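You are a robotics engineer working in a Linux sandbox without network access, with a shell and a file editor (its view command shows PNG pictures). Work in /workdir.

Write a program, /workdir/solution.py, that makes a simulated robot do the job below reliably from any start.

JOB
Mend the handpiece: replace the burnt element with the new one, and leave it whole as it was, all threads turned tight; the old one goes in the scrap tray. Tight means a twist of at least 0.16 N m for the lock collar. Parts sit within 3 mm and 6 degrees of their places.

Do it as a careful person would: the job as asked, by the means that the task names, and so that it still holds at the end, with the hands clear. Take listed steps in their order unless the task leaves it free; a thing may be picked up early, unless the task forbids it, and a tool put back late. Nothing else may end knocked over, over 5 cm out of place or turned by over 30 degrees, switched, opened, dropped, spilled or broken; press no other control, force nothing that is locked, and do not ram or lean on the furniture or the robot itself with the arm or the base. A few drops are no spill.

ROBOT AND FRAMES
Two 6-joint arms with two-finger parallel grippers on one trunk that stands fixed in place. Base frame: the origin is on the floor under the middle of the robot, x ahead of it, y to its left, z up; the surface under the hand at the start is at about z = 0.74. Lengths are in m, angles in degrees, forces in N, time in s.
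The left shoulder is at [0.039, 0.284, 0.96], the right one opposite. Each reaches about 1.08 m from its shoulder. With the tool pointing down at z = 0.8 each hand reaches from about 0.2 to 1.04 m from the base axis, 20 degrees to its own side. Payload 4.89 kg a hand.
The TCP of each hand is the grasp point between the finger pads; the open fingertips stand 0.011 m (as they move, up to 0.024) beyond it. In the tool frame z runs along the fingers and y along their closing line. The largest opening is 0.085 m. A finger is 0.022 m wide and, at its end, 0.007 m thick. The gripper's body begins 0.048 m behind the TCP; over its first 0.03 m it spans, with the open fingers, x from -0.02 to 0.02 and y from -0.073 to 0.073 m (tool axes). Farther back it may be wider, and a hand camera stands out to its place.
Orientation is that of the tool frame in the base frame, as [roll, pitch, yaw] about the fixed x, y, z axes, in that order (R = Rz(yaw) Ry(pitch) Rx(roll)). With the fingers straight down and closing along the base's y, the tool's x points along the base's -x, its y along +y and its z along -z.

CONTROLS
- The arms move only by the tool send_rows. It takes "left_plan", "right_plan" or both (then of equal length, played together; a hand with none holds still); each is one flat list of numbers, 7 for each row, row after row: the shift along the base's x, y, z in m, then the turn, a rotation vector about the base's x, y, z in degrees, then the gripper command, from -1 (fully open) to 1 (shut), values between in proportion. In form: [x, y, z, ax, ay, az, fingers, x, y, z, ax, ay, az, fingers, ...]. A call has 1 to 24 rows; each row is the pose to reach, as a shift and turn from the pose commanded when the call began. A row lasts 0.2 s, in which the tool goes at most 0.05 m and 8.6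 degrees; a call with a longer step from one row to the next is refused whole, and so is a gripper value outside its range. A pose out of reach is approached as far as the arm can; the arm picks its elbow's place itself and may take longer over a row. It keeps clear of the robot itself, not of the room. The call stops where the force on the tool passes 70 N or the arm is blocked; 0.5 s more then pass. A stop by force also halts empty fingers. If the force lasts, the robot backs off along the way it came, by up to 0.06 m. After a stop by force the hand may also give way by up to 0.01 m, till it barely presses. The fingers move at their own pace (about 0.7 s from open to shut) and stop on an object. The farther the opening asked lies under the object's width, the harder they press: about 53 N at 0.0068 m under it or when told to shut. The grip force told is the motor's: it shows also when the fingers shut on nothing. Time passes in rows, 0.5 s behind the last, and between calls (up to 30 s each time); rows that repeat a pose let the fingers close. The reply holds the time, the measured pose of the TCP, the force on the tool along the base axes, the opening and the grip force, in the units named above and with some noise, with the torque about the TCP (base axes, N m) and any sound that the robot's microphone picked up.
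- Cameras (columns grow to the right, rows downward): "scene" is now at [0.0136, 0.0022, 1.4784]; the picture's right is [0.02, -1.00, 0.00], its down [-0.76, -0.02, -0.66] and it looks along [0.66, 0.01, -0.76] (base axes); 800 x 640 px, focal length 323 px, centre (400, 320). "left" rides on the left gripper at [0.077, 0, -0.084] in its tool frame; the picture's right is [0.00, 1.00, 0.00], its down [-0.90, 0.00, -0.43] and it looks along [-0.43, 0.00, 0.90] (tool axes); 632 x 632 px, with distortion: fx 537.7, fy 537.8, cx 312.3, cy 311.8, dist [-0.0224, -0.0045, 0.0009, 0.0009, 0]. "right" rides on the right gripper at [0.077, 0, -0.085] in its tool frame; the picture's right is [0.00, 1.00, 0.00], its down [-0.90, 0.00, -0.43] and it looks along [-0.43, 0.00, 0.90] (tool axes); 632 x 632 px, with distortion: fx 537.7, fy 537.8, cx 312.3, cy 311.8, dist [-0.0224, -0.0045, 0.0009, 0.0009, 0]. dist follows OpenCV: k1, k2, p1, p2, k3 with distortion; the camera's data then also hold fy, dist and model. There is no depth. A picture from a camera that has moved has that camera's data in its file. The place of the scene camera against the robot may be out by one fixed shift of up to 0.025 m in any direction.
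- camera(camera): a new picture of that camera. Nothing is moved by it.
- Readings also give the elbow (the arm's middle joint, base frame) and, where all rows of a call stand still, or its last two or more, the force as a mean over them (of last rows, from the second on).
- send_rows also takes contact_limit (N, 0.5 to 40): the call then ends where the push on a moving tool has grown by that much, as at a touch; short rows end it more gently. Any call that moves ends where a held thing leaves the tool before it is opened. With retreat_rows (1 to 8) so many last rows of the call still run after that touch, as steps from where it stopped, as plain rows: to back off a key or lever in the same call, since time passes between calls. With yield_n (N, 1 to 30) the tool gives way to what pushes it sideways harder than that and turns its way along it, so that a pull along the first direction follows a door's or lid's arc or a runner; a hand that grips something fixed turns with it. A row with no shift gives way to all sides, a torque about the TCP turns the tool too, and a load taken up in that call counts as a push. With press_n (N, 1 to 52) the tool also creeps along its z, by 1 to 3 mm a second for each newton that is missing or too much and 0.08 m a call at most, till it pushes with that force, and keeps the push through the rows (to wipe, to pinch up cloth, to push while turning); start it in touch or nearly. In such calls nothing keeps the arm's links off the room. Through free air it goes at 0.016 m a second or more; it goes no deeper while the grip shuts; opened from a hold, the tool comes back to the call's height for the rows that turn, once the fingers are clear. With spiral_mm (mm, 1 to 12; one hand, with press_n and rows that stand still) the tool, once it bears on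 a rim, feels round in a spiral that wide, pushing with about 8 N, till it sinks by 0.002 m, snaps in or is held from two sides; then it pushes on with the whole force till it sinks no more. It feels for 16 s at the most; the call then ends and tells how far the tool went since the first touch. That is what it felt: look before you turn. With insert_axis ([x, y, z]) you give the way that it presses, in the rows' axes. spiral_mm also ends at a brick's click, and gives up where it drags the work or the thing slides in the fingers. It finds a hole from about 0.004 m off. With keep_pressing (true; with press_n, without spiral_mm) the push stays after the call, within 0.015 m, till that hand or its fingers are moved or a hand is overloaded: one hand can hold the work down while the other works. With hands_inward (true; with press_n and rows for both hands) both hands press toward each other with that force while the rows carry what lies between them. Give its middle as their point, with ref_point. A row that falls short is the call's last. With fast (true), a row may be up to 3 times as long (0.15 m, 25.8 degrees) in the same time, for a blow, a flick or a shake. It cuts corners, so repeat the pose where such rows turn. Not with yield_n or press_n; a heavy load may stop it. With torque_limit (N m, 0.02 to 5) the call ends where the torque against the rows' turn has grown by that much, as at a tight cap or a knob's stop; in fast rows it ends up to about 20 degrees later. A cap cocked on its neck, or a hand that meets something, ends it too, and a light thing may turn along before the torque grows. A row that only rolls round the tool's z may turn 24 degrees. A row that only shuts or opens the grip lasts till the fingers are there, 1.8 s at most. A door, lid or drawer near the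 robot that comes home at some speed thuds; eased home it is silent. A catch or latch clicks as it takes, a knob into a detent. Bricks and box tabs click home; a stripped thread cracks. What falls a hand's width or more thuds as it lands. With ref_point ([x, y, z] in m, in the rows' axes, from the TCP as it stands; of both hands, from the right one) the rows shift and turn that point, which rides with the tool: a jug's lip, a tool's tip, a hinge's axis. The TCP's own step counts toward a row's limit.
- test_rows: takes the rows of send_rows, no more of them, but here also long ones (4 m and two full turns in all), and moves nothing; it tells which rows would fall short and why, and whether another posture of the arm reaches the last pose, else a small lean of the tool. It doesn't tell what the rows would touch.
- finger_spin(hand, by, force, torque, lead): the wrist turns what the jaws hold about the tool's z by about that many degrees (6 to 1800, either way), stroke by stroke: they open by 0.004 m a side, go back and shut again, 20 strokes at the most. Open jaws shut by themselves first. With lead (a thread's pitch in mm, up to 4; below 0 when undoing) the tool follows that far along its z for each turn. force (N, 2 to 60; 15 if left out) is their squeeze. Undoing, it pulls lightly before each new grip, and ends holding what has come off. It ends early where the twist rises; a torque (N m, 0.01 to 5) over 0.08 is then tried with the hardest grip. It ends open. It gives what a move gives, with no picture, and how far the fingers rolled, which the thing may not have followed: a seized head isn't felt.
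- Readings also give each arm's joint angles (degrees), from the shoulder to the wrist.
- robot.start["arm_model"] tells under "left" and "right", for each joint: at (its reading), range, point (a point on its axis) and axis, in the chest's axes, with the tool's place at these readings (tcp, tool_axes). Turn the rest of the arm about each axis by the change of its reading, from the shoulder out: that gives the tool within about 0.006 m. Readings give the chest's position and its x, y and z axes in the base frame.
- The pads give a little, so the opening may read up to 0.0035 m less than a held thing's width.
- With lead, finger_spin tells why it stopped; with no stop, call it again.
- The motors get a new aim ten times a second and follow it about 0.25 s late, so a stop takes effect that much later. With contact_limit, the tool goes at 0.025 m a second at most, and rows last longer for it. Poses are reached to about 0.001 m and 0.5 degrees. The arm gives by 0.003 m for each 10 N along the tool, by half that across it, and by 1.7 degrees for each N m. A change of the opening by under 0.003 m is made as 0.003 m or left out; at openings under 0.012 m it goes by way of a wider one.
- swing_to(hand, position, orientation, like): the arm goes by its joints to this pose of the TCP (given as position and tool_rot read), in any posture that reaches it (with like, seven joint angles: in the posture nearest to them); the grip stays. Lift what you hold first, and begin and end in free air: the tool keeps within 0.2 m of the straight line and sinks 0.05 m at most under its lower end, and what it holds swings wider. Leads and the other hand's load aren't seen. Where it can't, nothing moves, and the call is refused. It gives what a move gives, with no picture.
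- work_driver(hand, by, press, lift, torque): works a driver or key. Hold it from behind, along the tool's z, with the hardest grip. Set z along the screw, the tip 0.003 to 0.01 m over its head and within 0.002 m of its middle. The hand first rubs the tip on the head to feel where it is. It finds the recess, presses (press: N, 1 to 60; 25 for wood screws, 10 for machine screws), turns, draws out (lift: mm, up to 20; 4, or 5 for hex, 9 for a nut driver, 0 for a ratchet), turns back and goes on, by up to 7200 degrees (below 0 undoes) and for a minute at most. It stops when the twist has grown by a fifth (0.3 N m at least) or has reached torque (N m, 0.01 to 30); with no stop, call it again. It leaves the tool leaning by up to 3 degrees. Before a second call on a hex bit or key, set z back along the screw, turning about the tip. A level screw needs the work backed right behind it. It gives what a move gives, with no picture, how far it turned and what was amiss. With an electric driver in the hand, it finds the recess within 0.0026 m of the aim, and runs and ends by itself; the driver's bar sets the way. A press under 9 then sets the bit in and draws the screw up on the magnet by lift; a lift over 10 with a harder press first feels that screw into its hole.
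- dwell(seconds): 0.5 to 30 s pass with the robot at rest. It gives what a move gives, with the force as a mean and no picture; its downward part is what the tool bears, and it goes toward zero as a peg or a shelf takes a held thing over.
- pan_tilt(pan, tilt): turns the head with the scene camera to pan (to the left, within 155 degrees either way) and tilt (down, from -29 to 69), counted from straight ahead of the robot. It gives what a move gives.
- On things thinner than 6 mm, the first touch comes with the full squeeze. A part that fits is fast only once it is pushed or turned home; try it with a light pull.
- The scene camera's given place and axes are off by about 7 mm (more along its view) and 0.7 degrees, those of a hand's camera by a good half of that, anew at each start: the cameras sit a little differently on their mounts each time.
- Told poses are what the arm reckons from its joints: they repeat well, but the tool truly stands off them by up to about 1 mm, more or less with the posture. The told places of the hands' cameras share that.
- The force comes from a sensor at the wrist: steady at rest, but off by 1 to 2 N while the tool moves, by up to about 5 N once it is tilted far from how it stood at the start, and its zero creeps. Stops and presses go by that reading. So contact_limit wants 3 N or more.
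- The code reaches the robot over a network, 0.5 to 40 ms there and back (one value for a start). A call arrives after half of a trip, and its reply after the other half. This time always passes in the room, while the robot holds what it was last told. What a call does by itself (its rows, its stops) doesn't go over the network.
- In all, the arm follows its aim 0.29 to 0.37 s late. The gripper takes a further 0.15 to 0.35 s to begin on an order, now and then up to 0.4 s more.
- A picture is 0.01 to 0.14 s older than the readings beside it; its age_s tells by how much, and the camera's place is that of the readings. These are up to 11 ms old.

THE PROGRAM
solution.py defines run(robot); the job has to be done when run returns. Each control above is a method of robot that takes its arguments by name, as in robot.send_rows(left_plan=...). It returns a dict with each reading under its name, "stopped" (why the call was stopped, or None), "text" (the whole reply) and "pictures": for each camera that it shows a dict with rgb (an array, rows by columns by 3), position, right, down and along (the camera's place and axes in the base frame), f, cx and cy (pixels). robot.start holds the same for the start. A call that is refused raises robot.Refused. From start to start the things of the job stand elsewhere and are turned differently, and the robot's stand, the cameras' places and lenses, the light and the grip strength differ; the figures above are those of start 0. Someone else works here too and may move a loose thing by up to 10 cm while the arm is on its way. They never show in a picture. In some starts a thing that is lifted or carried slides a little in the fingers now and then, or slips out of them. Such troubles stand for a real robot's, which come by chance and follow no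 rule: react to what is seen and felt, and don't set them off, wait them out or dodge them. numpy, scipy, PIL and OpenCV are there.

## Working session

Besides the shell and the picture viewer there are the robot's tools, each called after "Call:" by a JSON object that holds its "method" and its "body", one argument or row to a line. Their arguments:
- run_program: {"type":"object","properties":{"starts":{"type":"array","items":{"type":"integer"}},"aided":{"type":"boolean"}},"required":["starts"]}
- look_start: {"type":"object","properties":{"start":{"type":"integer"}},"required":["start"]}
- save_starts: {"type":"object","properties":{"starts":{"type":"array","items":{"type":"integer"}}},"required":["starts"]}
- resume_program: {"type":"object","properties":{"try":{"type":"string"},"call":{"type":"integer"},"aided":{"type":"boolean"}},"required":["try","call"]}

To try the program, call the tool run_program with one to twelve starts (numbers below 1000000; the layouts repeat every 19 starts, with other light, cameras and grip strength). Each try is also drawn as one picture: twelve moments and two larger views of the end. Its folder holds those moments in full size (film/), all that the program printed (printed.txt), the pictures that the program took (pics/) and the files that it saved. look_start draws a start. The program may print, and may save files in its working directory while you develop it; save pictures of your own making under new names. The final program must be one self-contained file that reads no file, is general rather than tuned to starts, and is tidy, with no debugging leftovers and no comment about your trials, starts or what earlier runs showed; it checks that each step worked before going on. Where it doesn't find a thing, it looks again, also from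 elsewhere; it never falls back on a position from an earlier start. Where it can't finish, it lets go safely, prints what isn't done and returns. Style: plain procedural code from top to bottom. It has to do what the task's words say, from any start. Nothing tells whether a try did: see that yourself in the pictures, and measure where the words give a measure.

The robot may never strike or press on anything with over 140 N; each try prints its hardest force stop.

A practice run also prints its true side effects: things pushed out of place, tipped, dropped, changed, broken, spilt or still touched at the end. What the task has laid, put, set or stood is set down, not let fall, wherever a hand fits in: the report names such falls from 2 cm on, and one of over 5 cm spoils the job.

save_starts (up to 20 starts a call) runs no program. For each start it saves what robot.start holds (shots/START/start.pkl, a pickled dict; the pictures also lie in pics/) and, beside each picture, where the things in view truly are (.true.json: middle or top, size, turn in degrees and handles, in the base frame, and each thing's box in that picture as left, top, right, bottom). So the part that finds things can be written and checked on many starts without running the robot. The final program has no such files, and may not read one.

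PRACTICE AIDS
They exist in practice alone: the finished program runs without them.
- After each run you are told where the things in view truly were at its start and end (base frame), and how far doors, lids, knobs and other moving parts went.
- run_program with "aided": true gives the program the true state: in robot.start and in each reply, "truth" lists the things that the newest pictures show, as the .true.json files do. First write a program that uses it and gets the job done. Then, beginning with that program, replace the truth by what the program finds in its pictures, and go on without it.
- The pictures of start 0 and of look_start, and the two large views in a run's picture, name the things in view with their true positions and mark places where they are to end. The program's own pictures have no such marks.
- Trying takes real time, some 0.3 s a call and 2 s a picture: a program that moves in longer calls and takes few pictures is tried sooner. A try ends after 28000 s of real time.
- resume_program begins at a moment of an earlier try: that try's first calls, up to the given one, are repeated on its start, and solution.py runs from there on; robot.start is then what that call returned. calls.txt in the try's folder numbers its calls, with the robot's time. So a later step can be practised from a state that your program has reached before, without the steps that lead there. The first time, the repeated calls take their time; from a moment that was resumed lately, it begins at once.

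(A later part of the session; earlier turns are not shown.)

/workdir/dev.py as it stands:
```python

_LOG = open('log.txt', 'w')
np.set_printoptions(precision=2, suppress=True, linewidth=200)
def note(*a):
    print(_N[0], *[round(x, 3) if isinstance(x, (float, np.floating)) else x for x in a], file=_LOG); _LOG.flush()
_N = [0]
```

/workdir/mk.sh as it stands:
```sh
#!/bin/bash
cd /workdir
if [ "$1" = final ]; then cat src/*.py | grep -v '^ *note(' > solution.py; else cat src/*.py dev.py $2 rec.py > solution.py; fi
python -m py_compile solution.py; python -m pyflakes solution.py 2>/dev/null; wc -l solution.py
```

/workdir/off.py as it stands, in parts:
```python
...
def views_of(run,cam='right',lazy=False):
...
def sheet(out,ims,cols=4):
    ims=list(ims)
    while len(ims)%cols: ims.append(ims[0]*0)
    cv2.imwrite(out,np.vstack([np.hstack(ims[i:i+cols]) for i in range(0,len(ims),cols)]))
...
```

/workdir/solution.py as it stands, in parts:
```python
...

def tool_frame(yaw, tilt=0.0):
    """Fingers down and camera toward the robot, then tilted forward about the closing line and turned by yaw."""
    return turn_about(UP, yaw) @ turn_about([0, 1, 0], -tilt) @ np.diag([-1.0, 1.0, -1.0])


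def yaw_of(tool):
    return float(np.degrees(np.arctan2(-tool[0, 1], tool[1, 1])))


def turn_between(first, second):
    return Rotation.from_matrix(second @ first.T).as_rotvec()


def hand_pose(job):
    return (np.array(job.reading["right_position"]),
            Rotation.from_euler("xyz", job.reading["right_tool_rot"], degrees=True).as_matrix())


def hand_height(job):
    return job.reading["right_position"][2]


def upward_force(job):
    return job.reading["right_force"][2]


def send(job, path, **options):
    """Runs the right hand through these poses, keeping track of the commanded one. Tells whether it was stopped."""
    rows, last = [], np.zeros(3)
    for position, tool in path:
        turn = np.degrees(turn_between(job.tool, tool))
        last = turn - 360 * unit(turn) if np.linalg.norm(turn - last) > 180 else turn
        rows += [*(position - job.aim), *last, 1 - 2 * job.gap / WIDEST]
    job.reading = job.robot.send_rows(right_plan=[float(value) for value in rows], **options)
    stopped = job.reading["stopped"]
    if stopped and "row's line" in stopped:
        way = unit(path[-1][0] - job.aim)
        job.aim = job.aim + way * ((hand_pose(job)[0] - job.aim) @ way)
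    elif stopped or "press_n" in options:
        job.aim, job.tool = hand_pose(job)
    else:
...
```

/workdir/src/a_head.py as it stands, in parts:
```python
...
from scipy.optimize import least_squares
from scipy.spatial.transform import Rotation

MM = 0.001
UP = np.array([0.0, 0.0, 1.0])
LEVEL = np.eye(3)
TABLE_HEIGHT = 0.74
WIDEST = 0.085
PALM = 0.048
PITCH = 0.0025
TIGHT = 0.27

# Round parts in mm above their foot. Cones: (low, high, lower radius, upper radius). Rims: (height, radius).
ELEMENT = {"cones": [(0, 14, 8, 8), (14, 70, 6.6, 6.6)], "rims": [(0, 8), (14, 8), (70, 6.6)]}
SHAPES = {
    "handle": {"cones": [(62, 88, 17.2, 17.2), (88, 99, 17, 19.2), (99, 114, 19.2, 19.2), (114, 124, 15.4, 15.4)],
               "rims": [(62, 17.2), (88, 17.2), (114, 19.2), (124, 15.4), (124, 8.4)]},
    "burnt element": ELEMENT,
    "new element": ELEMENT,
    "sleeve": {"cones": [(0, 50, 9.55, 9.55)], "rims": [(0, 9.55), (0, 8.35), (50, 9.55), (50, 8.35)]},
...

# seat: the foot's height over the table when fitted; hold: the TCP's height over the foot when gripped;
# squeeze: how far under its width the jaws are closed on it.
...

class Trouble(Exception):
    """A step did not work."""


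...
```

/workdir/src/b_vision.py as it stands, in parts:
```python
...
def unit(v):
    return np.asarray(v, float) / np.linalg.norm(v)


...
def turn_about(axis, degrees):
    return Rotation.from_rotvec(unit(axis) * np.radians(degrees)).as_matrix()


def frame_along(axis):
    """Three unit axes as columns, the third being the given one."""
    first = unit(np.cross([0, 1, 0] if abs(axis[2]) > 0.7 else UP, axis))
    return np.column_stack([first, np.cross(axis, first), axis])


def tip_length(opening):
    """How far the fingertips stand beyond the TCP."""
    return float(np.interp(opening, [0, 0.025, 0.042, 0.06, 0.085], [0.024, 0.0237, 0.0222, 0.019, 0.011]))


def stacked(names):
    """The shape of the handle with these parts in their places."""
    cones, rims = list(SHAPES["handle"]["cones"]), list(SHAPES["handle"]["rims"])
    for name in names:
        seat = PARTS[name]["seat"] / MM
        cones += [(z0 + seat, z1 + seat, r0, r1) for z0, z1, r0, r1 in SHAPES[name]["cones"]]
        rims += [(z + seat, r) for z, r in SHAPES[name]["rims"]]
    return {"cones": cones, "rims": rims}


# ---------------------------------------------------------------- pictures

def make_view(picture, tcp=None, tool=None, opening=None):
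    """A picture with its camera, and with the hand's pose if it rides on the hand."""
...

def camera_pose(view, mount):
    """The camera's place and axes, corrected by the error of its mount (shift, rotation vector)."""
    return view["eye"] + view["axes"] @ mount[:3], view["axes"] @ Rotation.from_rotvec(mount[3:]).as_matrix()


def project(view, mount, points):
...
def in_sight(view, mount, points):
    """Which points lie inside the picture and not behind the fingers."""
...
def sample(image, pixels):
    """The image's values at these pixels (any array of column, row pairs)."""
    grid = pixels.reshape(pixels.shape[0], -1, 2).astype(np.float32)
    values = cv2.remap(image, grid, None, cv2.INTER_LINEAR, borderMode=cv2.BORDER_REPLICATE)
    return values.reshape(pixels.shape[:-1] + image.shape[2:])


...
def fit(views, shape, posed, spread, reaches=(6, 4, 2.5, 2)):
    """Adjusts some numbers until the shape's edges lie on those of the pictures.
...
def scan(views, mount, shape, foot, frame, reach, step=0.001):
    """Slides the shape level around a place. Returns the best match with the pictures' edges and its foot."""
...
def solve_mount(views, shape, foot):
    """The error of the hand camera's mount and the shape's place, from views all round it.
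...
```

View /workdir/runs/017_start20/film.png

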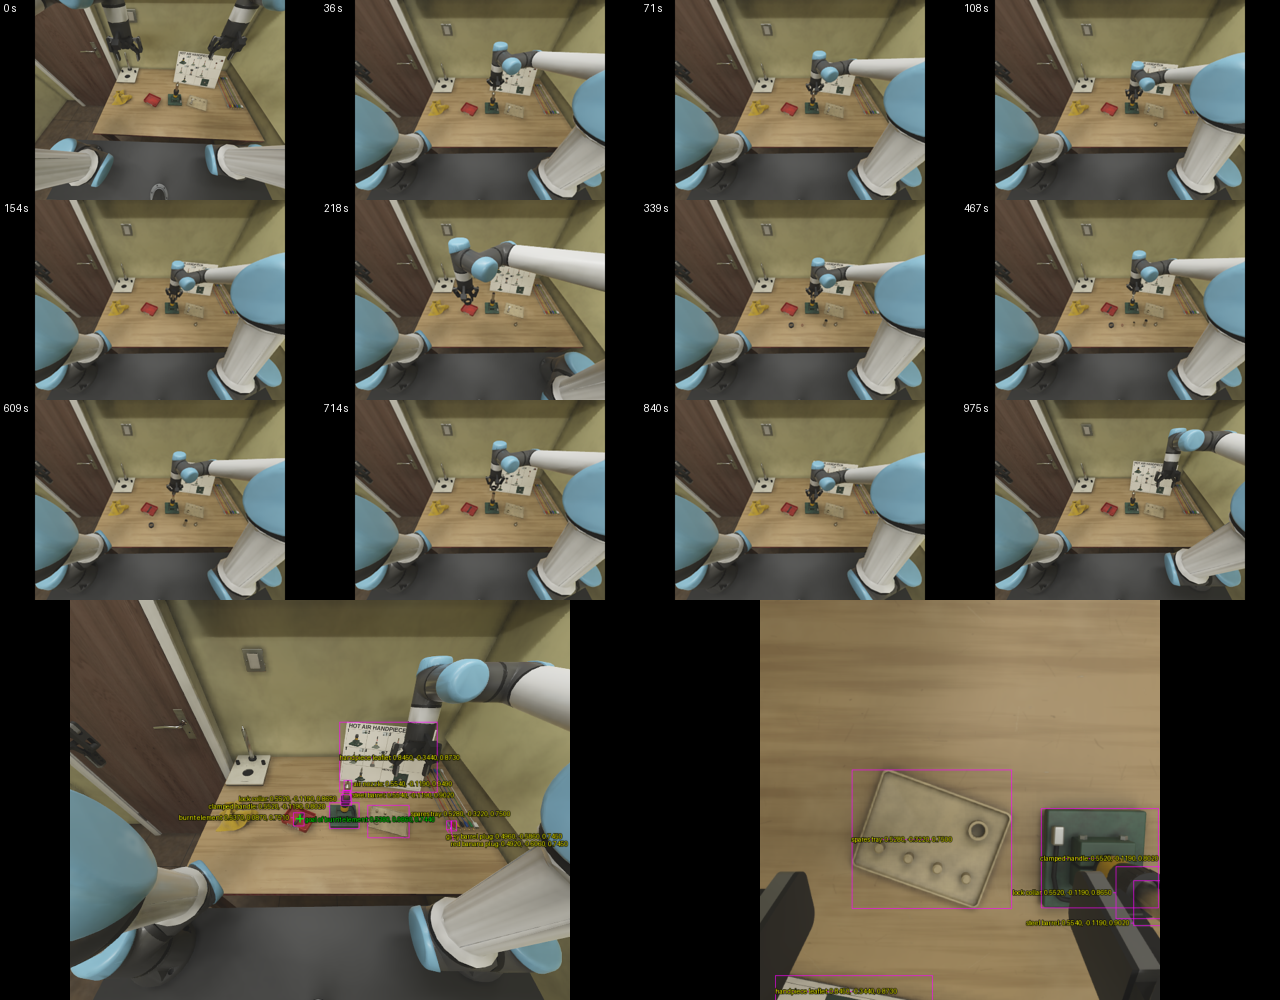

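```bash
cd /workdir && mkdir -p old && cp -r src old/src_017 && python - <<'E'
s=open('src/a_head.py').read()
s=s.replace("from scipy.spatial.transform","from scipy.spatial import ConvexHull\nfrom scipy.spatial.transform")
s=s.replace('''TABLE_HEIGHT = 0.74
WIDEST = 0.085
PALM = 0.048
PITCH = 0.0025
TIGHT = 0.27
''','''TABLE_HEIGHT = 0.74
ARM_BASE = np.array([0.06, -0.42, 0.96])
WIDEST = 0.085  # the largest opening of the fingers
PALM = 0.048  # from the TCP back to the gripper's body
STEEPEST = 62  # the largest tilt of the hand, in degrees
PITCH = 0.0025  # of the collar's thread
TIGHT = 0.25  # the twist put on the collar, in N m
CELL = 0.0025  # the grain of the map of the bench
''')
a=s.index("# seat: the foot"); b=s.index("class Trouble")
s=s[:a]+'''# In m. seat: the foot's height over the table when fitted; hold: the TCP's height over the foot when gripped;
# squeeze: how far under its width the jaws are closed; proud: how far over its seat it may stop when put on.
HEATER = dict(seat=0.114, length=0.070, width=0.0132, hold=0.061, squeeze=0.010, proud=0.004)
PARTS = {
    "burnt element": HEATER,
    "new element": HEATER,
    "sleeve": dict(seat=0.124, length=0.050, width=0.0192, hold=0.046, squeeze=0.004, proud=0.002),
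    "ring": dict(seat=0.174, length=0.012, width=0.0192, hold=0.0255, squeeze=0.004, proud=0.005),
    "barrel": dict(seat=0.124, length=0.076, width=0.0228, hold=0.066, squeeze=0.006, proud=0.006),
    "collar": dict(seat=0.116, length=0.019, width=0.0412, hold=0.031, squeeze=0.012, proud=0.012),
    "nozzle": dict(seat=0.188, length=0.040, width=0.0268, hold=0.025, squeeze=0.010, proud=0.010),
}
ORDER = ["new element", "sleeve", "ring", "barrel", "collar", "nozzle"]
EITHER_WAY_UP = ("sleeve", "ring")


class Trouble(Exception):
    """A step did not work."""
'''
open('src/a_head.py','w').write(s)
s=open('src/b_vision.py').read()
a=s.index("def stacked"); b=s.index("# ---------------------------------------------------------------- pictures")
s=s[:a]+'''def tool_frame(yaw, tilt=0.0):
    """Fingers down and camera toward the robot, then tilted forward about the closing line and turned by yaw."""
    return turn_about(UP, yaw) @ turn_about([0, 1, 0], -tilt) @ np.diag([-1.0, 1.0, -1.0])


def yaw_of(tool):
    """The yaw of a tool frame, within the range that the wrist covers."""
    return (np.degrees(np.arctan2(-tool[0, 1], tool[1, 1])) + 150) % 360 - 150


def turn_between(first, second):
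    return Rotation.from_matrix(second @ first.T).as_rotvec()


def level_grid(centre, half_x, half_y, step):
    x, y = np.meshgrid(np.arange(-half_x, half_x, step), np.arange(-half_y, half_y, step), indexing="ij")
    return centre + np.stack([x, y, 0 * x], -1)


def level_distance(points, point):
    return np.linalg.norm((points - point)[..., :2], axis=-1)


def at_height(point, height):
    return np.append(point[:2], height)


def peak_of(grid, values):
    return grid.reshape(-1, 3)[values.argmax()]


def radius_of(name):
    return max(radius for _, radius in SHAPES[name]["rims"]) * MM


def extent_of(name, foot, axis):
    """The heights of a part's lowest and highest points."""
    slant = np.hypot(axis[0], axis[1])
    heights = [foot[2] + (z * axis[2] + side * r * slant) * MM for z, r in SHAPES[name]["rims"] for side in (1, -1)]
    return min(heights), max(heights)


def rest_poses(name):
    """The ways in which a part can rest on a level surface, each as its axis and the height of its foot."""
    hull = ConvexHull([(side * r, z) for z, r in SHAPES[name]["rims"] for side in (1, -1)])
    return [(turn_about(UP, heading) @ [outward, 0, -along], -offset * MM)
            for outward, along, offset in hull.equations if outward > -0.01
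            for heading in (range(0, 360, 6) if outward > 0.01 else [0])]


def stacked(names):
    """The shape of the handle with these parts in their places."""
    cones, rims = list(SHAPES["handle"]["cones"]), list(SHAPES["handle"]["rims"])
    for name in names:
        seat = PARTS[name]["seat"] / MM
        cones += [(z0 + seat, z1 + seat, r0, r1) for z0, z1, r0, r1 in SHAPES[name]["cones"]]
        rims += [(z + seat, r) for z, r in SHAPES[name]["rims"]]
    return {"cones": cones, "rims": rims}


'''+s[b:]
s=s.replace('''def camera_pose(view''','''def halved(view):
    """The view at half its size, for coarse searches."""
    small = {key: value for key, value in view.items() if key != "edges"}
    small.update(rgb=view["rgb"][::2, ::2].copy(), focal=view["focal"] / 2, centre=view["centre"] / 2)
    return small


def camera_pose(view''')
s+='''

def settle(views, mount, name, foot, axis, doubt):
    """Fits a loose part from a near pose whose height is known to within doubt. Returns share, foot and axis."""
    frame, half = frame_along(axis), PARTS[name]["length"] / 2
    spread = [0.003, 0.003, doubt] + [1e-6 if abs(axis[2]) > 0.995 else 0.1] * 2

    def posed(x):
        turned = frame @ Rotation.from_rotvec([x[3], x[4], 0]).as_matrix()
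        return foot + x[:3] + half * (axis - turned[:, 2]), turned, mount

    numbers, share = fit(views, SHAPES[name], posed, spread, (5, 3, 2, 2))
    found, turned, _ = posed(numbers)
    return share, found, turned[:, 2]


def best_pose(views, mount, name, spot):
    """Tries every way in which a part may rest near a spot of the table. Returns share, foot and axis."""
    coarse, guesses = [halved(view) for view in views], []
    for support in (0.002, 0.014):
        for axis, height in rest_poses(name):
            foot = at_height(spot - axis * PARTS[name]["length"] / 2, spot[2] + support + height)
            guesses.append(scan(coarse, mount, SHAPES[name], foot, frame_along(axis), 0.03, 0.0015) + (axis,))
    guesses.sort(key=lambda guess: -guess[0])
    return max((settle(views, mount, name, foot, axis, 0.004) for _, foot, axis in guesses[:8]),
               key=lambda found: found[0])
'''
open('src/b_vision.py','w').write(s)
E
cat > src/c_motion.py <<'E'


# ---------------------------------------------------------------- moving the hand

def take_in(job, reply):
    """Keeps a reply's readings, and counts by their sounds the push fits that are not home."""
    heard = reply.get("heard") or ""
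    job.open_fits += heard.count("pop") - heard.count("snap")
    if "right_position" in reply:
        job.reading = reply
    return reply


def hand_pose(job):
    return (np.array(job.reading["right_position"]),
            Rotation.from_euler("xyz", job.reading["right_tool_rot"], degrees=True).as_matrix())


def hand_height(job):
    return job.reading["right_position"][2]


def upward_force(job):
    return job.reading["right_force"][2]


def stack_top(job):
    return job.base[2] + max(height for height, _ in stacked(job.fitted)["rims"]) * MM


def check_grip(job):
    """Makes sure that the fingers still press on something as wide as the part that they should hold."""
    if job.reading["right_finger_force"] < 4 or abs(job.reading["right_opening"] - PARTS[job.held]["width"]) > 0.003:
        job.lost, job.held = job.held, None
        raise Trouble(f"the {job.lost} is not in the fingers")


def rows_for(job, path):
    """The rows that take the right hand through these poses."""
    rows, last = [], np.zeros(3)
    for position, tool in path:
        turn = np.degrees(turn_between(job.tool, tool))
        last = turn - 360 * unit(turn) if np.linalg.norm(turn - last) > 181 else turn
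        rows += [*(position - job.aim), *last, 1 - 2 * job.gap / WIDEST]
    return [float(value) for value in rows]


def send(job, path, **limits):
    """Runs the right hand through these poses, keeping track of the commanded one. Tells whether a limit ended it."""
    stopped = take_in(job, job.robot.send_rows(right_plan=rows_for(job, path), **limits))["stopped"]
    job.aim, job.tool = hand_pose(job) if stopped else path[-1]
    if job.held:
        check_grip(job)
    if stopped and not limits:
        raise Trouble(f"the arm was {stopped}")
    return bool(stopped)


def poses_between(start, end, count):
    """Poses on the straight way; the turn about the vertical never passes the wrist's limit."""
    swing = yaw_of(end[1]) - yaw_of(start[1])
    lean = turn_between(start[1], turn_about(UP, -swing) @ end[1])
    return [(start[0] + share * (end[0] - start[0]),
             turn_about(UP, share * swing) @ Rotation.from_rotvec(share * lean).as_matrix() @ start[1])
            for share in np.arange(1, count + 1) / count]


def move(job, position, tool=None, step=0.03):
    """Moves straight through free air and checks that the hand got there."""
    tool = job.tool if tool is None else tool
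    for _ in range(3):
        sliver = poses_between((job.aim, job.tool), (position, tool), 20)[0][1]
        degrees = 20 * np.degrees(np.linalg.norm(turn_between(job.tool, sliver)))
        count = int(max(np.linalg.norm(position - job.aim) / step, degrees / 8)) + 1
        path = poses_between((job.aim, job.tool), (position, tool), count)
        for first in range(0, count, 20):
            stretch = path[first:first + 20]
            send(job, stretch + stretch[-1:])
        reached, turned = hand_pose(job)
        error = turn_between(tool, turned)
        if np.linalg.norm(reached - position) < 0.0018 and np.linalg.norm(error) < 0.015:
            job.aim = position + 0.3 * (reached - position)
            job.tool = Rotation.from_rotvec(0.3 * error).as_matrix() @ tool
            return
        job.aim, job.tool = reached, turned
    raise Trouble("the hand can't get to its place")


def nudge(job, rise):
    """Shifts the aim up or down, whether or not the hand is free to follow."""
    send(job, [(job.aim + rise * UP, job.tool)] * 3)


def roll(job, degrees, rise=0.0, step=20, **limits):
    """Turns the hand about its own axis, anticlockwise as seen from above."""
    count = int(abs(degrees) / step) + 1
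    return send(job, [(job.aim + share * rise * UP, job.tool @ turn_about(UP, -share * degrees))
                      for share in np.minimum(np.arange(1, count + 2) / count, 1)], **limits)


def lower(job, height, limit=3.5, step=0.0015):
    """Goes straight down to this height, or until something is touched. Tells whether something was."""
    while job.aim[2] > height + 1e-6:
        depth = min(job.aim[2] - height, 22 * step)
        path = poses_between((job.aim, job.tool), (job.aim - depth * UP, job.tool), int(depth / step) + 1)
        if send(job, path + path[-1:], contact_limit=limit):
            return True
    return False


def set_gap(job, gap):
    job.gap = gap
    send(job, [(job.aim, job.tool)] * 6)


def route(job, position, tool):
    """The corners of a way up, across and down on which the hand and its load pass over the handpiece."""
    hang = max(tip_length(0), job.foot_in_hand[2] if job.held else 0)
    if max(job.tool[2, 2], tool[2, 2]) > -0.9:
        hang = 0.09
    height = stack_top(job) + 0.025 + hang
    corners = [(at_height(job.aim, height), job.tool)] if job.aim[2] < height - 0.003 else []
    corners.append((at_height(position, max(height, position[2])), tool))
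    return corners + [(position, tool)] * bool(position[2] < height)


def travel(job, position, tool):
    for corner in route(job, position, tool):
        move(job, *corner)


def within_reach(job, position, tool):
    path = [(job.aim, job.tool)]
    for corner in route(job, position, tool):
        path += poses_between(path[-1], corner, 6)
    return "every row is in reach" in take_in(job, job.robot.test_rows(right_plan=rows_for(job, path[1:])))["text"]


def snapshot(job):
    picture = take_in(job, job.robot.camera(camera="right"))["pictures"]["right"]
    return make_view(picture, *hand_pose(job), job.reading["right_opening"])


def look_from(job, position, tool):
    """Takes a picture with the open hand in this pose, or as near to it as the arm reaches."""
    job.gap = WIDEST
    for _ in range(10):
        if within_reach(job, position, tool):
            travel(job, position, tool)
            return snapshot(job)
        position = position + 0.025 * unit((ARM_BASE - position) * [1, 1, 0])
    raise Trouble("the hand can't get to where it should look")


def clear_left_arm(job):
    shift = np.array([0.38, 0.55, 1.2]) - job.reading["left_position"]
    count = int(np.linalg.norm(shift) / 0.04) + 1
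    rows = [float(value) for k in range(1, count + 1) for value in (*(shift * k / count), 0, 0, 0, -1)]
    take_in(job, job.robot.send_rows(left_plan=rows))
E
rm src/d_task.py
cat > src/d_find.py <<'E'


# ---------------------------------------------------------------- finding the handpiece

def holder_candidates(job):
    """Places where the head camera sees something of the holder's size and dark green, best first."""
    view = make_view(take_in(job, job.robot.camera(camera="scene"))["pictures"]["scene"])
    grid = level_grid(np.array([0.6, 0, TABLE_HEIGHT + 0.015]), 0.3, 0.5, 0.004)
    colour = sample(view["rgb"], project(view, np.zeros(6), grid)) + 5
    red, green, blue = (colour / np.median(colour, (0, 1))).transpose(2, 0, 1)
    dark_green = (abs(green / red - 1.45) < 0.22) & (abs(blue / red - 1.7) < 0.35) & (red < 0.6)
    cover = cv2.blur(dark_green.astype(np.float32), (31, 31), borderType=cv2.BORDER_CONSTANT)
    places = []
    while cover.max() > 0.35 and len(places) < 2:
        places.append(at_height(peak_of(grid, cover), TABLE_HEIGHT))
        cover[level_distance(grid, places[-1]) < 0.13] = 0
    return places


def feel_top(job):
    """Touches the top of the handpiece with the shut fingers. Tells how much higher it is than it should be."""
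    expected = stack_top(job) + tip_length(0)
    travel(job, at_height(job.base, expected + 0.025), tool_frame(0))
    set_gap(job, 0)
    if not lower(job, expected + 0.007):
        lower(job, expected - 0.008, 3, 0.0008)
    return hand_height(job) - expected


def measure_handpiece(job, guess):
    """Looks at the handpiece from all round, to find both its axis and how the camera sits on the hand."""
    shape = stacked(job.fitted)
    views = [look_from(job, guess + 0.36 * UP, tool_frame(0))]
    score, foot = scan(views, job.mount, shape, guess, LEVEL, 0.048)
    note("scan", score, foot)
    if score < 0.2:
        return False
    for yaw, tilt, ahead in ((-90, 0, 0), (0, 0, 0), (0, 20, -0.03), (90, 0, 0), (180, 0, 0)):
        views.append(look_from(job, foot + [ahead, 0, 0.28], tool_frame(yaw, tilt)))
    mount, foot, share = solve_mount(views, shape, foot)
    note("mount", mount * 1e3, foot * 1e3, share)
    if share < 0.45:
        return False
    job.mount, job.base = mount, foot
    error = feel_top(job)
    note("felt", error * 1e3)
    if abs(error) > 0.005:
        return False
    job.base = foot + error * UP
    job.mount[:3] += error * UP @ views[0]["axes"]
    note("calibrated", job.mount.tolist(), job.base.tolist())
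    return True


def find_handpiece(job):
    clear_left_arm(job)
    for pan, tilt in ((0, 49), (20, 55), (-20, 55)):
        take_in(job, job.robot.pan_tilt(pan=pan, tilt=tilt))
        if any(measure_handpiece(job, guess) for guess in holder_candidates(job)):
            return
        travel(job, np.array([0.42, -0.4, 1.2]), tool_frame(0))
    raise Trouble("the handpiece is not to be seen")


def follow_handpiece(job):
    """Looks at the handpiece from two sides and follows it if it has been shifted. Returns the two views."""
    for _ in range(3):
        over = at_height(job.base, stack_top(job) + 0.05)
        views = [look_from(job, over, tool_frame(yaw)) for yaw in (90, 0)]
        handle = dict(stacked(job.fitted[4:5] if job.sound > 4 else []), covers=stacked(job.fitted)["cones"])
        _, foot = scan(views, job.mount, stacked(job.fitted), job.base, LEVEL, 0.012, 0.0005)
        shift, share = fit(views, handle, lambda x: (foot + [*x, 0], LEVEL, job.mount), [0.003] * 2, (4, 3, 2))
        note("follow", len(job.fitted), (foot + [*shift, 0] - job.base) * 1e3, share)
        if share > 0.35:
            if level_distance(foot + [*shift, 0], job.base) > 0.0007:
                job.base = foot + [*shift, 0]
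            return views
        views = [look_from(job, job.base + [-0.05, aside, 0.38], tool_frame(0)) for aside in (-0.05, 0.05)]
        _, job.base = scan(views, job.mount, stacked(job.fitted), job.base, LEVEL, 0.13, 0.0015)
    raise Trouble("the handpiece is no longer to be seen")


def top_part_offset(job, views):
    """How far the last part on the handpiece is from its seat; None if the views don't show it."""
    name = job.fitted[-1]
    seat = job.base + PARTS[name]["seat"] * UP
    best, offset = 0.3, None
    for lift in np.arange(0, 0.013, 0.002):
        height = (PARTS[name]["seat"] + lift) / MM
        covers = [(z0 - height, z1 - height, r0, r1) for z0, z1, r0, r1 in stacked(job.fitted[:-1])["cones"]]
        shift, share = fit(views, dict(SHAPES[name], covers=covers),
                           lambda x: (seat + lift * UP + x, LEVEL, job.mount), [0.001] * 3, (4, 3, 2))
        if share > best:
            best, offset = share, shift + lift * UP
    note("offset", name, best, None if offset is None else offset * 1e3)
    return offset


# ---------------------------------------------------------------- the bench and the loose parts

def survey(job):
    """Pictures of the bench round the holder, always from the same poses."""
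    return [look_from(job, job.middle + [ahead, aside, height], tool_frame(0, tilt))
            for ahead, height, tilt, sides in ((-0.1, 0.33, -20, (0.2, 0, -0.2)), (0.04, 0.31, 0, (-0.17, 0, 0.17)))
            for aside in sides]
E
cat > x1.py <<'E'

def run(robot):
    job = SimpleNamespace(robot=robot, reading=robot.start, gap=WIDEST, held=None, mount=np.zeros(6), open_fits=0, sound=6,
                          base=np.array([0.6, 0, TABLE_HEIGHT]), fitted=["burnt element"]+ORDER[1:])
    job.aim, job.tool = hand_pose(job)
    find_handpiece(job); job.middle=job.base
    survey(job)
    top_part_offset(job, follow_handpiece(job))
E
./mk.sh dev x1.py
```

```text
709 solution.py
```

Call:
{"method": "run_program", "body": {
  "starts": [1,8,15,17],
  "aided": true
}}

```text
start 1: the program ran to its end; ended at 59 s after 51 calls; force stops 0; side effects: none; picture: runs/020_start1/film.png
truly, at the start (base frame, m): steel barrel middle [0.552, -0.119, 0.902], turned -91.0 degrees; new element middle [0.515, -0.264, 0.779], turned -110.0 degrees; lock collar middle [0.552, -0.119, 0.865], turned -91.0 degrees; air nozzle middle [0.552, -0.119, 0.948], turned -91.0 degrees; scrap tray top [0.538, 0.086, 0.744], turned -118.0 degrees; spares tray middle [0.528, -0.322, 0.75], turned -110.0 degrees; clamped handle middle [0.552, -0.119, 0.802], turned -91.0 degrees
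truly, at the end (base frame, m): steel barrel middle [0.552, -0.119, 0.902], turned -91.0 degrees; new element middle [0.515, -0.264, 0.779], turned -110.0 degrees; lock collar middle [0.552, -0.119, 0.865], turned -91.0 degrees; air nozzle middle [0.552, -0.119, 0.948], turned -91.0 degrees; scrap tray top [0.538, 0.086, 0.744], turned -118.0 degrees; clamped handle middle [0.552, -0.119, 0.802], turned -91.0 degrees; scrap tray middle [0.538, 0.086, 0.754], turned -118.0 degrees; spares tray middle [0.528, -0.322, 0.75], turned -110.0 degrees; handpiece leaflet middle [0.845, -0.344, 0.873], turned -102.0 degrees

start 8: the program ran to its end; ended at 59 s after 53 calls; force stops 0; side effects: none; picture: runs/020_start8/film.png
truly, at the start (base frame, m): steel barrel middle [0.601, 0.062, 0.902], turned -83.0 degrees; new element middle [0.586, -0.112, 0.779], turned -107.0 degrees; lock collar middle [0.601, 0.062, 0.865], turned -83.0 degrees; air nozzle middle [0.601, 0.062, 0.948], turned -83.0 degrees; scrap tray top [0.577, 0.238, 0.744], turned -99.0 degrees; spares tray middle [0.603, -0.169, 0.75], turned -107.0 degrees; scrap tray middle [0.577, 0.238, 0.754], turned -99.0 degrees; clamped handle middle [0.601, 0.062, 0.802], turned -83.0 degrees
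truly, at the end (base frame, m): steel barrel middle [0.601, 0.062, 0.902], turned -83.0 degrees; new element middle [0.586, -0.112, 0.779], turned -107.0 degrees; lock collar middle [0.601, 0.062, 0.865], turned -83.0 degrees; air nozzle middle [0.601, 0.062, 0.948], turned -83.0 degrees; scrap tray top [0.577, 0.238, 0.744], turned -99.0 degrees; clamped handle middle [0.601, 0.062, 0.802], turned -83.0 degrees; scrap tray middle [0.577, 0.238, 0.754], turned -99.0 degrees; spares tray middle [0.603, -0.169, 0.75], turned -107.0 degrees; handpiece leaflet middle [0.909, -0.068, 0.873], turned -85.0 degrees

start 15: the program ran to its end; ended at 59 s after 51 calls; force stops 0; side effects: none; picture: runs/020_start15/film.png
truly, at the start (base frame, m): steel barrel middle [0.552, -0.099, 0.902], turned -92.0 degrees; new element middle [0.47, -0.291, 0.779], turned -71.0 degrees; lock collar middle [0.552, -0.099, 0.865], turned -92.0 degrees; air nozzle middle [0.552, -0.099, 0.948], turned -92.0 degrees; scrap tray top [0.541, 0.068, 0.744], turned -119.0 degrees; scrap tray middle [0.541, 0.068, 0.754], turned -119.0 degrees
truly, at the end (base frame, m): steel barrel middle [0.552, -0.099, 0.902], turned -92.0 degrees; new element middle [0.47, -0.291, 0.779], turned -71.0 degrees; lock collar middle [0.552, -0.099, 0.865], turned -92.0 degrees; air nozzle middle [0.552, -0.099, 0.948], turned -92.0 degrees; scrap tray top [0.541, 0.068, 0.744], turned -119.0 degrees; clamped handle middle [0.552, -0.099, 0.802], turned -92.0 degrees; scrap tray middle [0.541, 0.068, 0.754], turned -119.0 degrees; spares tray middle [0.517, -0.328, 0.75], turned -71.0 degrees; handpiece leaflet middle [0.837, -0.272, 0.873], turned -77.0 degrees

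start 17: the program ran to its end; ended at 60 s after 51 calls; force stops 0; side effects: none; picture: runs/020_start17/film.png
truly, at the start (base frame, m): steel barrel middle [0.606, 0.008, 0.902], turned -87.0 degrees; new element middle [0.559, -0.144, 0.779], turned -88.0 degrees; lock collar middle [0.606, 0.008, 0.865], turned -87.0 degrees; air nozzle middle [0.606, 0.008, 0.948], turned -87.0 degrees; scrap tray top [0.598, 0.182, 0.744], turned -83.0 degrees; scrap tray middle [0.598, 0.182, 0.754], turned -83.0 degrees; spares tray middle [0.593, -0.193, 0.75], turned -88.0 degrees; screen cloth middle [0.586, 0.508, 0.761], its own corners [[0.688, 0.521, 0.746], [0.648, 0.538, 0.741], [0.497, 0.571, 0.741], [0.605, 0.405, 0.747]], 24% lying open
truly, at the end (base frame, m): steel barrel middle [0.606, 0.008, 0.902], turned -87.0 degrees; new element middle [0.559, -0.144, 0.779], turned -88.0 degrees; lock collar middle [0.606, 0.008, 0.865], turned -87.0 degrees; air nozzle middle [0.606, 0.008, 0.948], turned -87.0 degrees; scrap tray top [0.598, 0.182, 0.744], turned -83.0 degrees; clamped handle middle [0.606, 0.008, 0.802], turned -87.0 degrees; scrap tray middle [0.598, 0.182, 0.754], turned -83.0 degrees; spares tray middle [0.593, -0.193, 0.75], turned -88.0 degrees; handpiece leaflet middle [0.917, -0.181, 0.873], turned -78.0 degrees
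```

```bash
cd /workdir && grep -h -E "follow|offset" runs/020*/log.txt; cat >> src/d_find.py <<'E'


def bench_colours(job, views, height):
    """For each view the colours, relative to the table's, of the map's cells at this height; nan where unseen."""
    grid, layers = job.grid + height * UP, []
    for view in views:
        colour = sample(view["rgb"], project(view, job.mount, grid)) + 5
        colour[~in_sight(view, job.mount, grid)] = np.nan
        layers.append(colour / np.nanmedian(colour / (np.array(layers) if layers else 1)[..., :, :, :]
                                            if layers else colour[None], (0, 1, 2)))
    return np.array(layers)


def from_above(job, views, height):
    """The map's colours at this height, each cell as the nearest camera sees it."""
    layers = bench_colours(job, views, height)
    away = np.array([level_distance(job.grid, view["eye"]) for view in views]) + np.isnan(layers[..., 0])
    return np.nan_to_num(np.take_along_axis(layers, away.argmin(0)[None, ..., None], 0)[0], nan=0.01)
E
python - <<'E'
s=open('/workdir/src/d_find.py').read()
s=s.replace('''        layers.append(colour / np.nanmedian(colour / (np.array(layers) if layers else 1)[..., :, :, :]
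                                            if layers else colour[None], (0, 1, 2)))
''','''        ratios = colour / (np.array(layers) if layers else 1)
        layers.append(colour / np.nanmedian(ratios.reshape(-1, 3), 0))
''')
open('/workdir/src/d_find.py','w').write(s)
E
cat >> off.py <<'E'
from types import SimpleNamespace
def note(*a): pass
def job_of(run):
    l=[l for l in open(f'runs/{run}/log.txt') if 'calibrated' in l][-1]; m,b=[np.array(eval('['+x)) for x in l.split('[')[1:]]
    return SimpleNamespace(mount=m,base=b,middle=b,grid=level_grid(b+[-0.04,0,0],0.34,0.46,CELL),loose={},fitted=["burnt element"]+ORDER[1:])
E
cat > t7.py <<'E'
from off import *
ims=[];ims2=[]
for s in (1,8,15,17):
    run=f'020_start{s}'; job=job_of(run); V=views_of(run)[6:12]
    c=from_above(job,V,0)
    r,g,b=c.transpose(2,0,1)
    lg=np.log(c); rough=(cv2.dilate(lg,np.ones((3,3)))-cv2.erode(lg,np.ones((3,3)))).max(2)
    plain=(abs(g/r-1)<0.06)&(abs(b/r-1)<0.15)&(rough<0.25)&(r>0.5)
    ims.append(np.clip(c*[150,130,90],0,255)[::-1,::-1,::-1].astype(np.uint8))
    ims2.append((np.stack([abs(b/r-1)<0.15,abs(g/r-1)<0.06,rough<0.25],-1)*255)[::-1,::-1].astype(np.uint8))
sheet('v/a.png',ims+ims2,4)
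E
python t7.py
```

```text
51 follow 6 [-0.17 -0.28  0.  ] 0.665
51 offset nozzle 0.863 [-0.01 -0.13  0.  ]
51 follow 6 [-0.01 -0.04  0.  ] 0.753
51 offset nozzle 0.901 [ 0.08 -0.08 -0.18]
51 follow 6 [0.04 0.07 0.  ] 0.66
51 offset nozzle 0.87 [-0.    0.12 -0.14]
53 follow 6 [-0.12  0.12  0.  ] 0.722
53 offset nozzle 0.895 [-0.1   0.17 -0.01]
```

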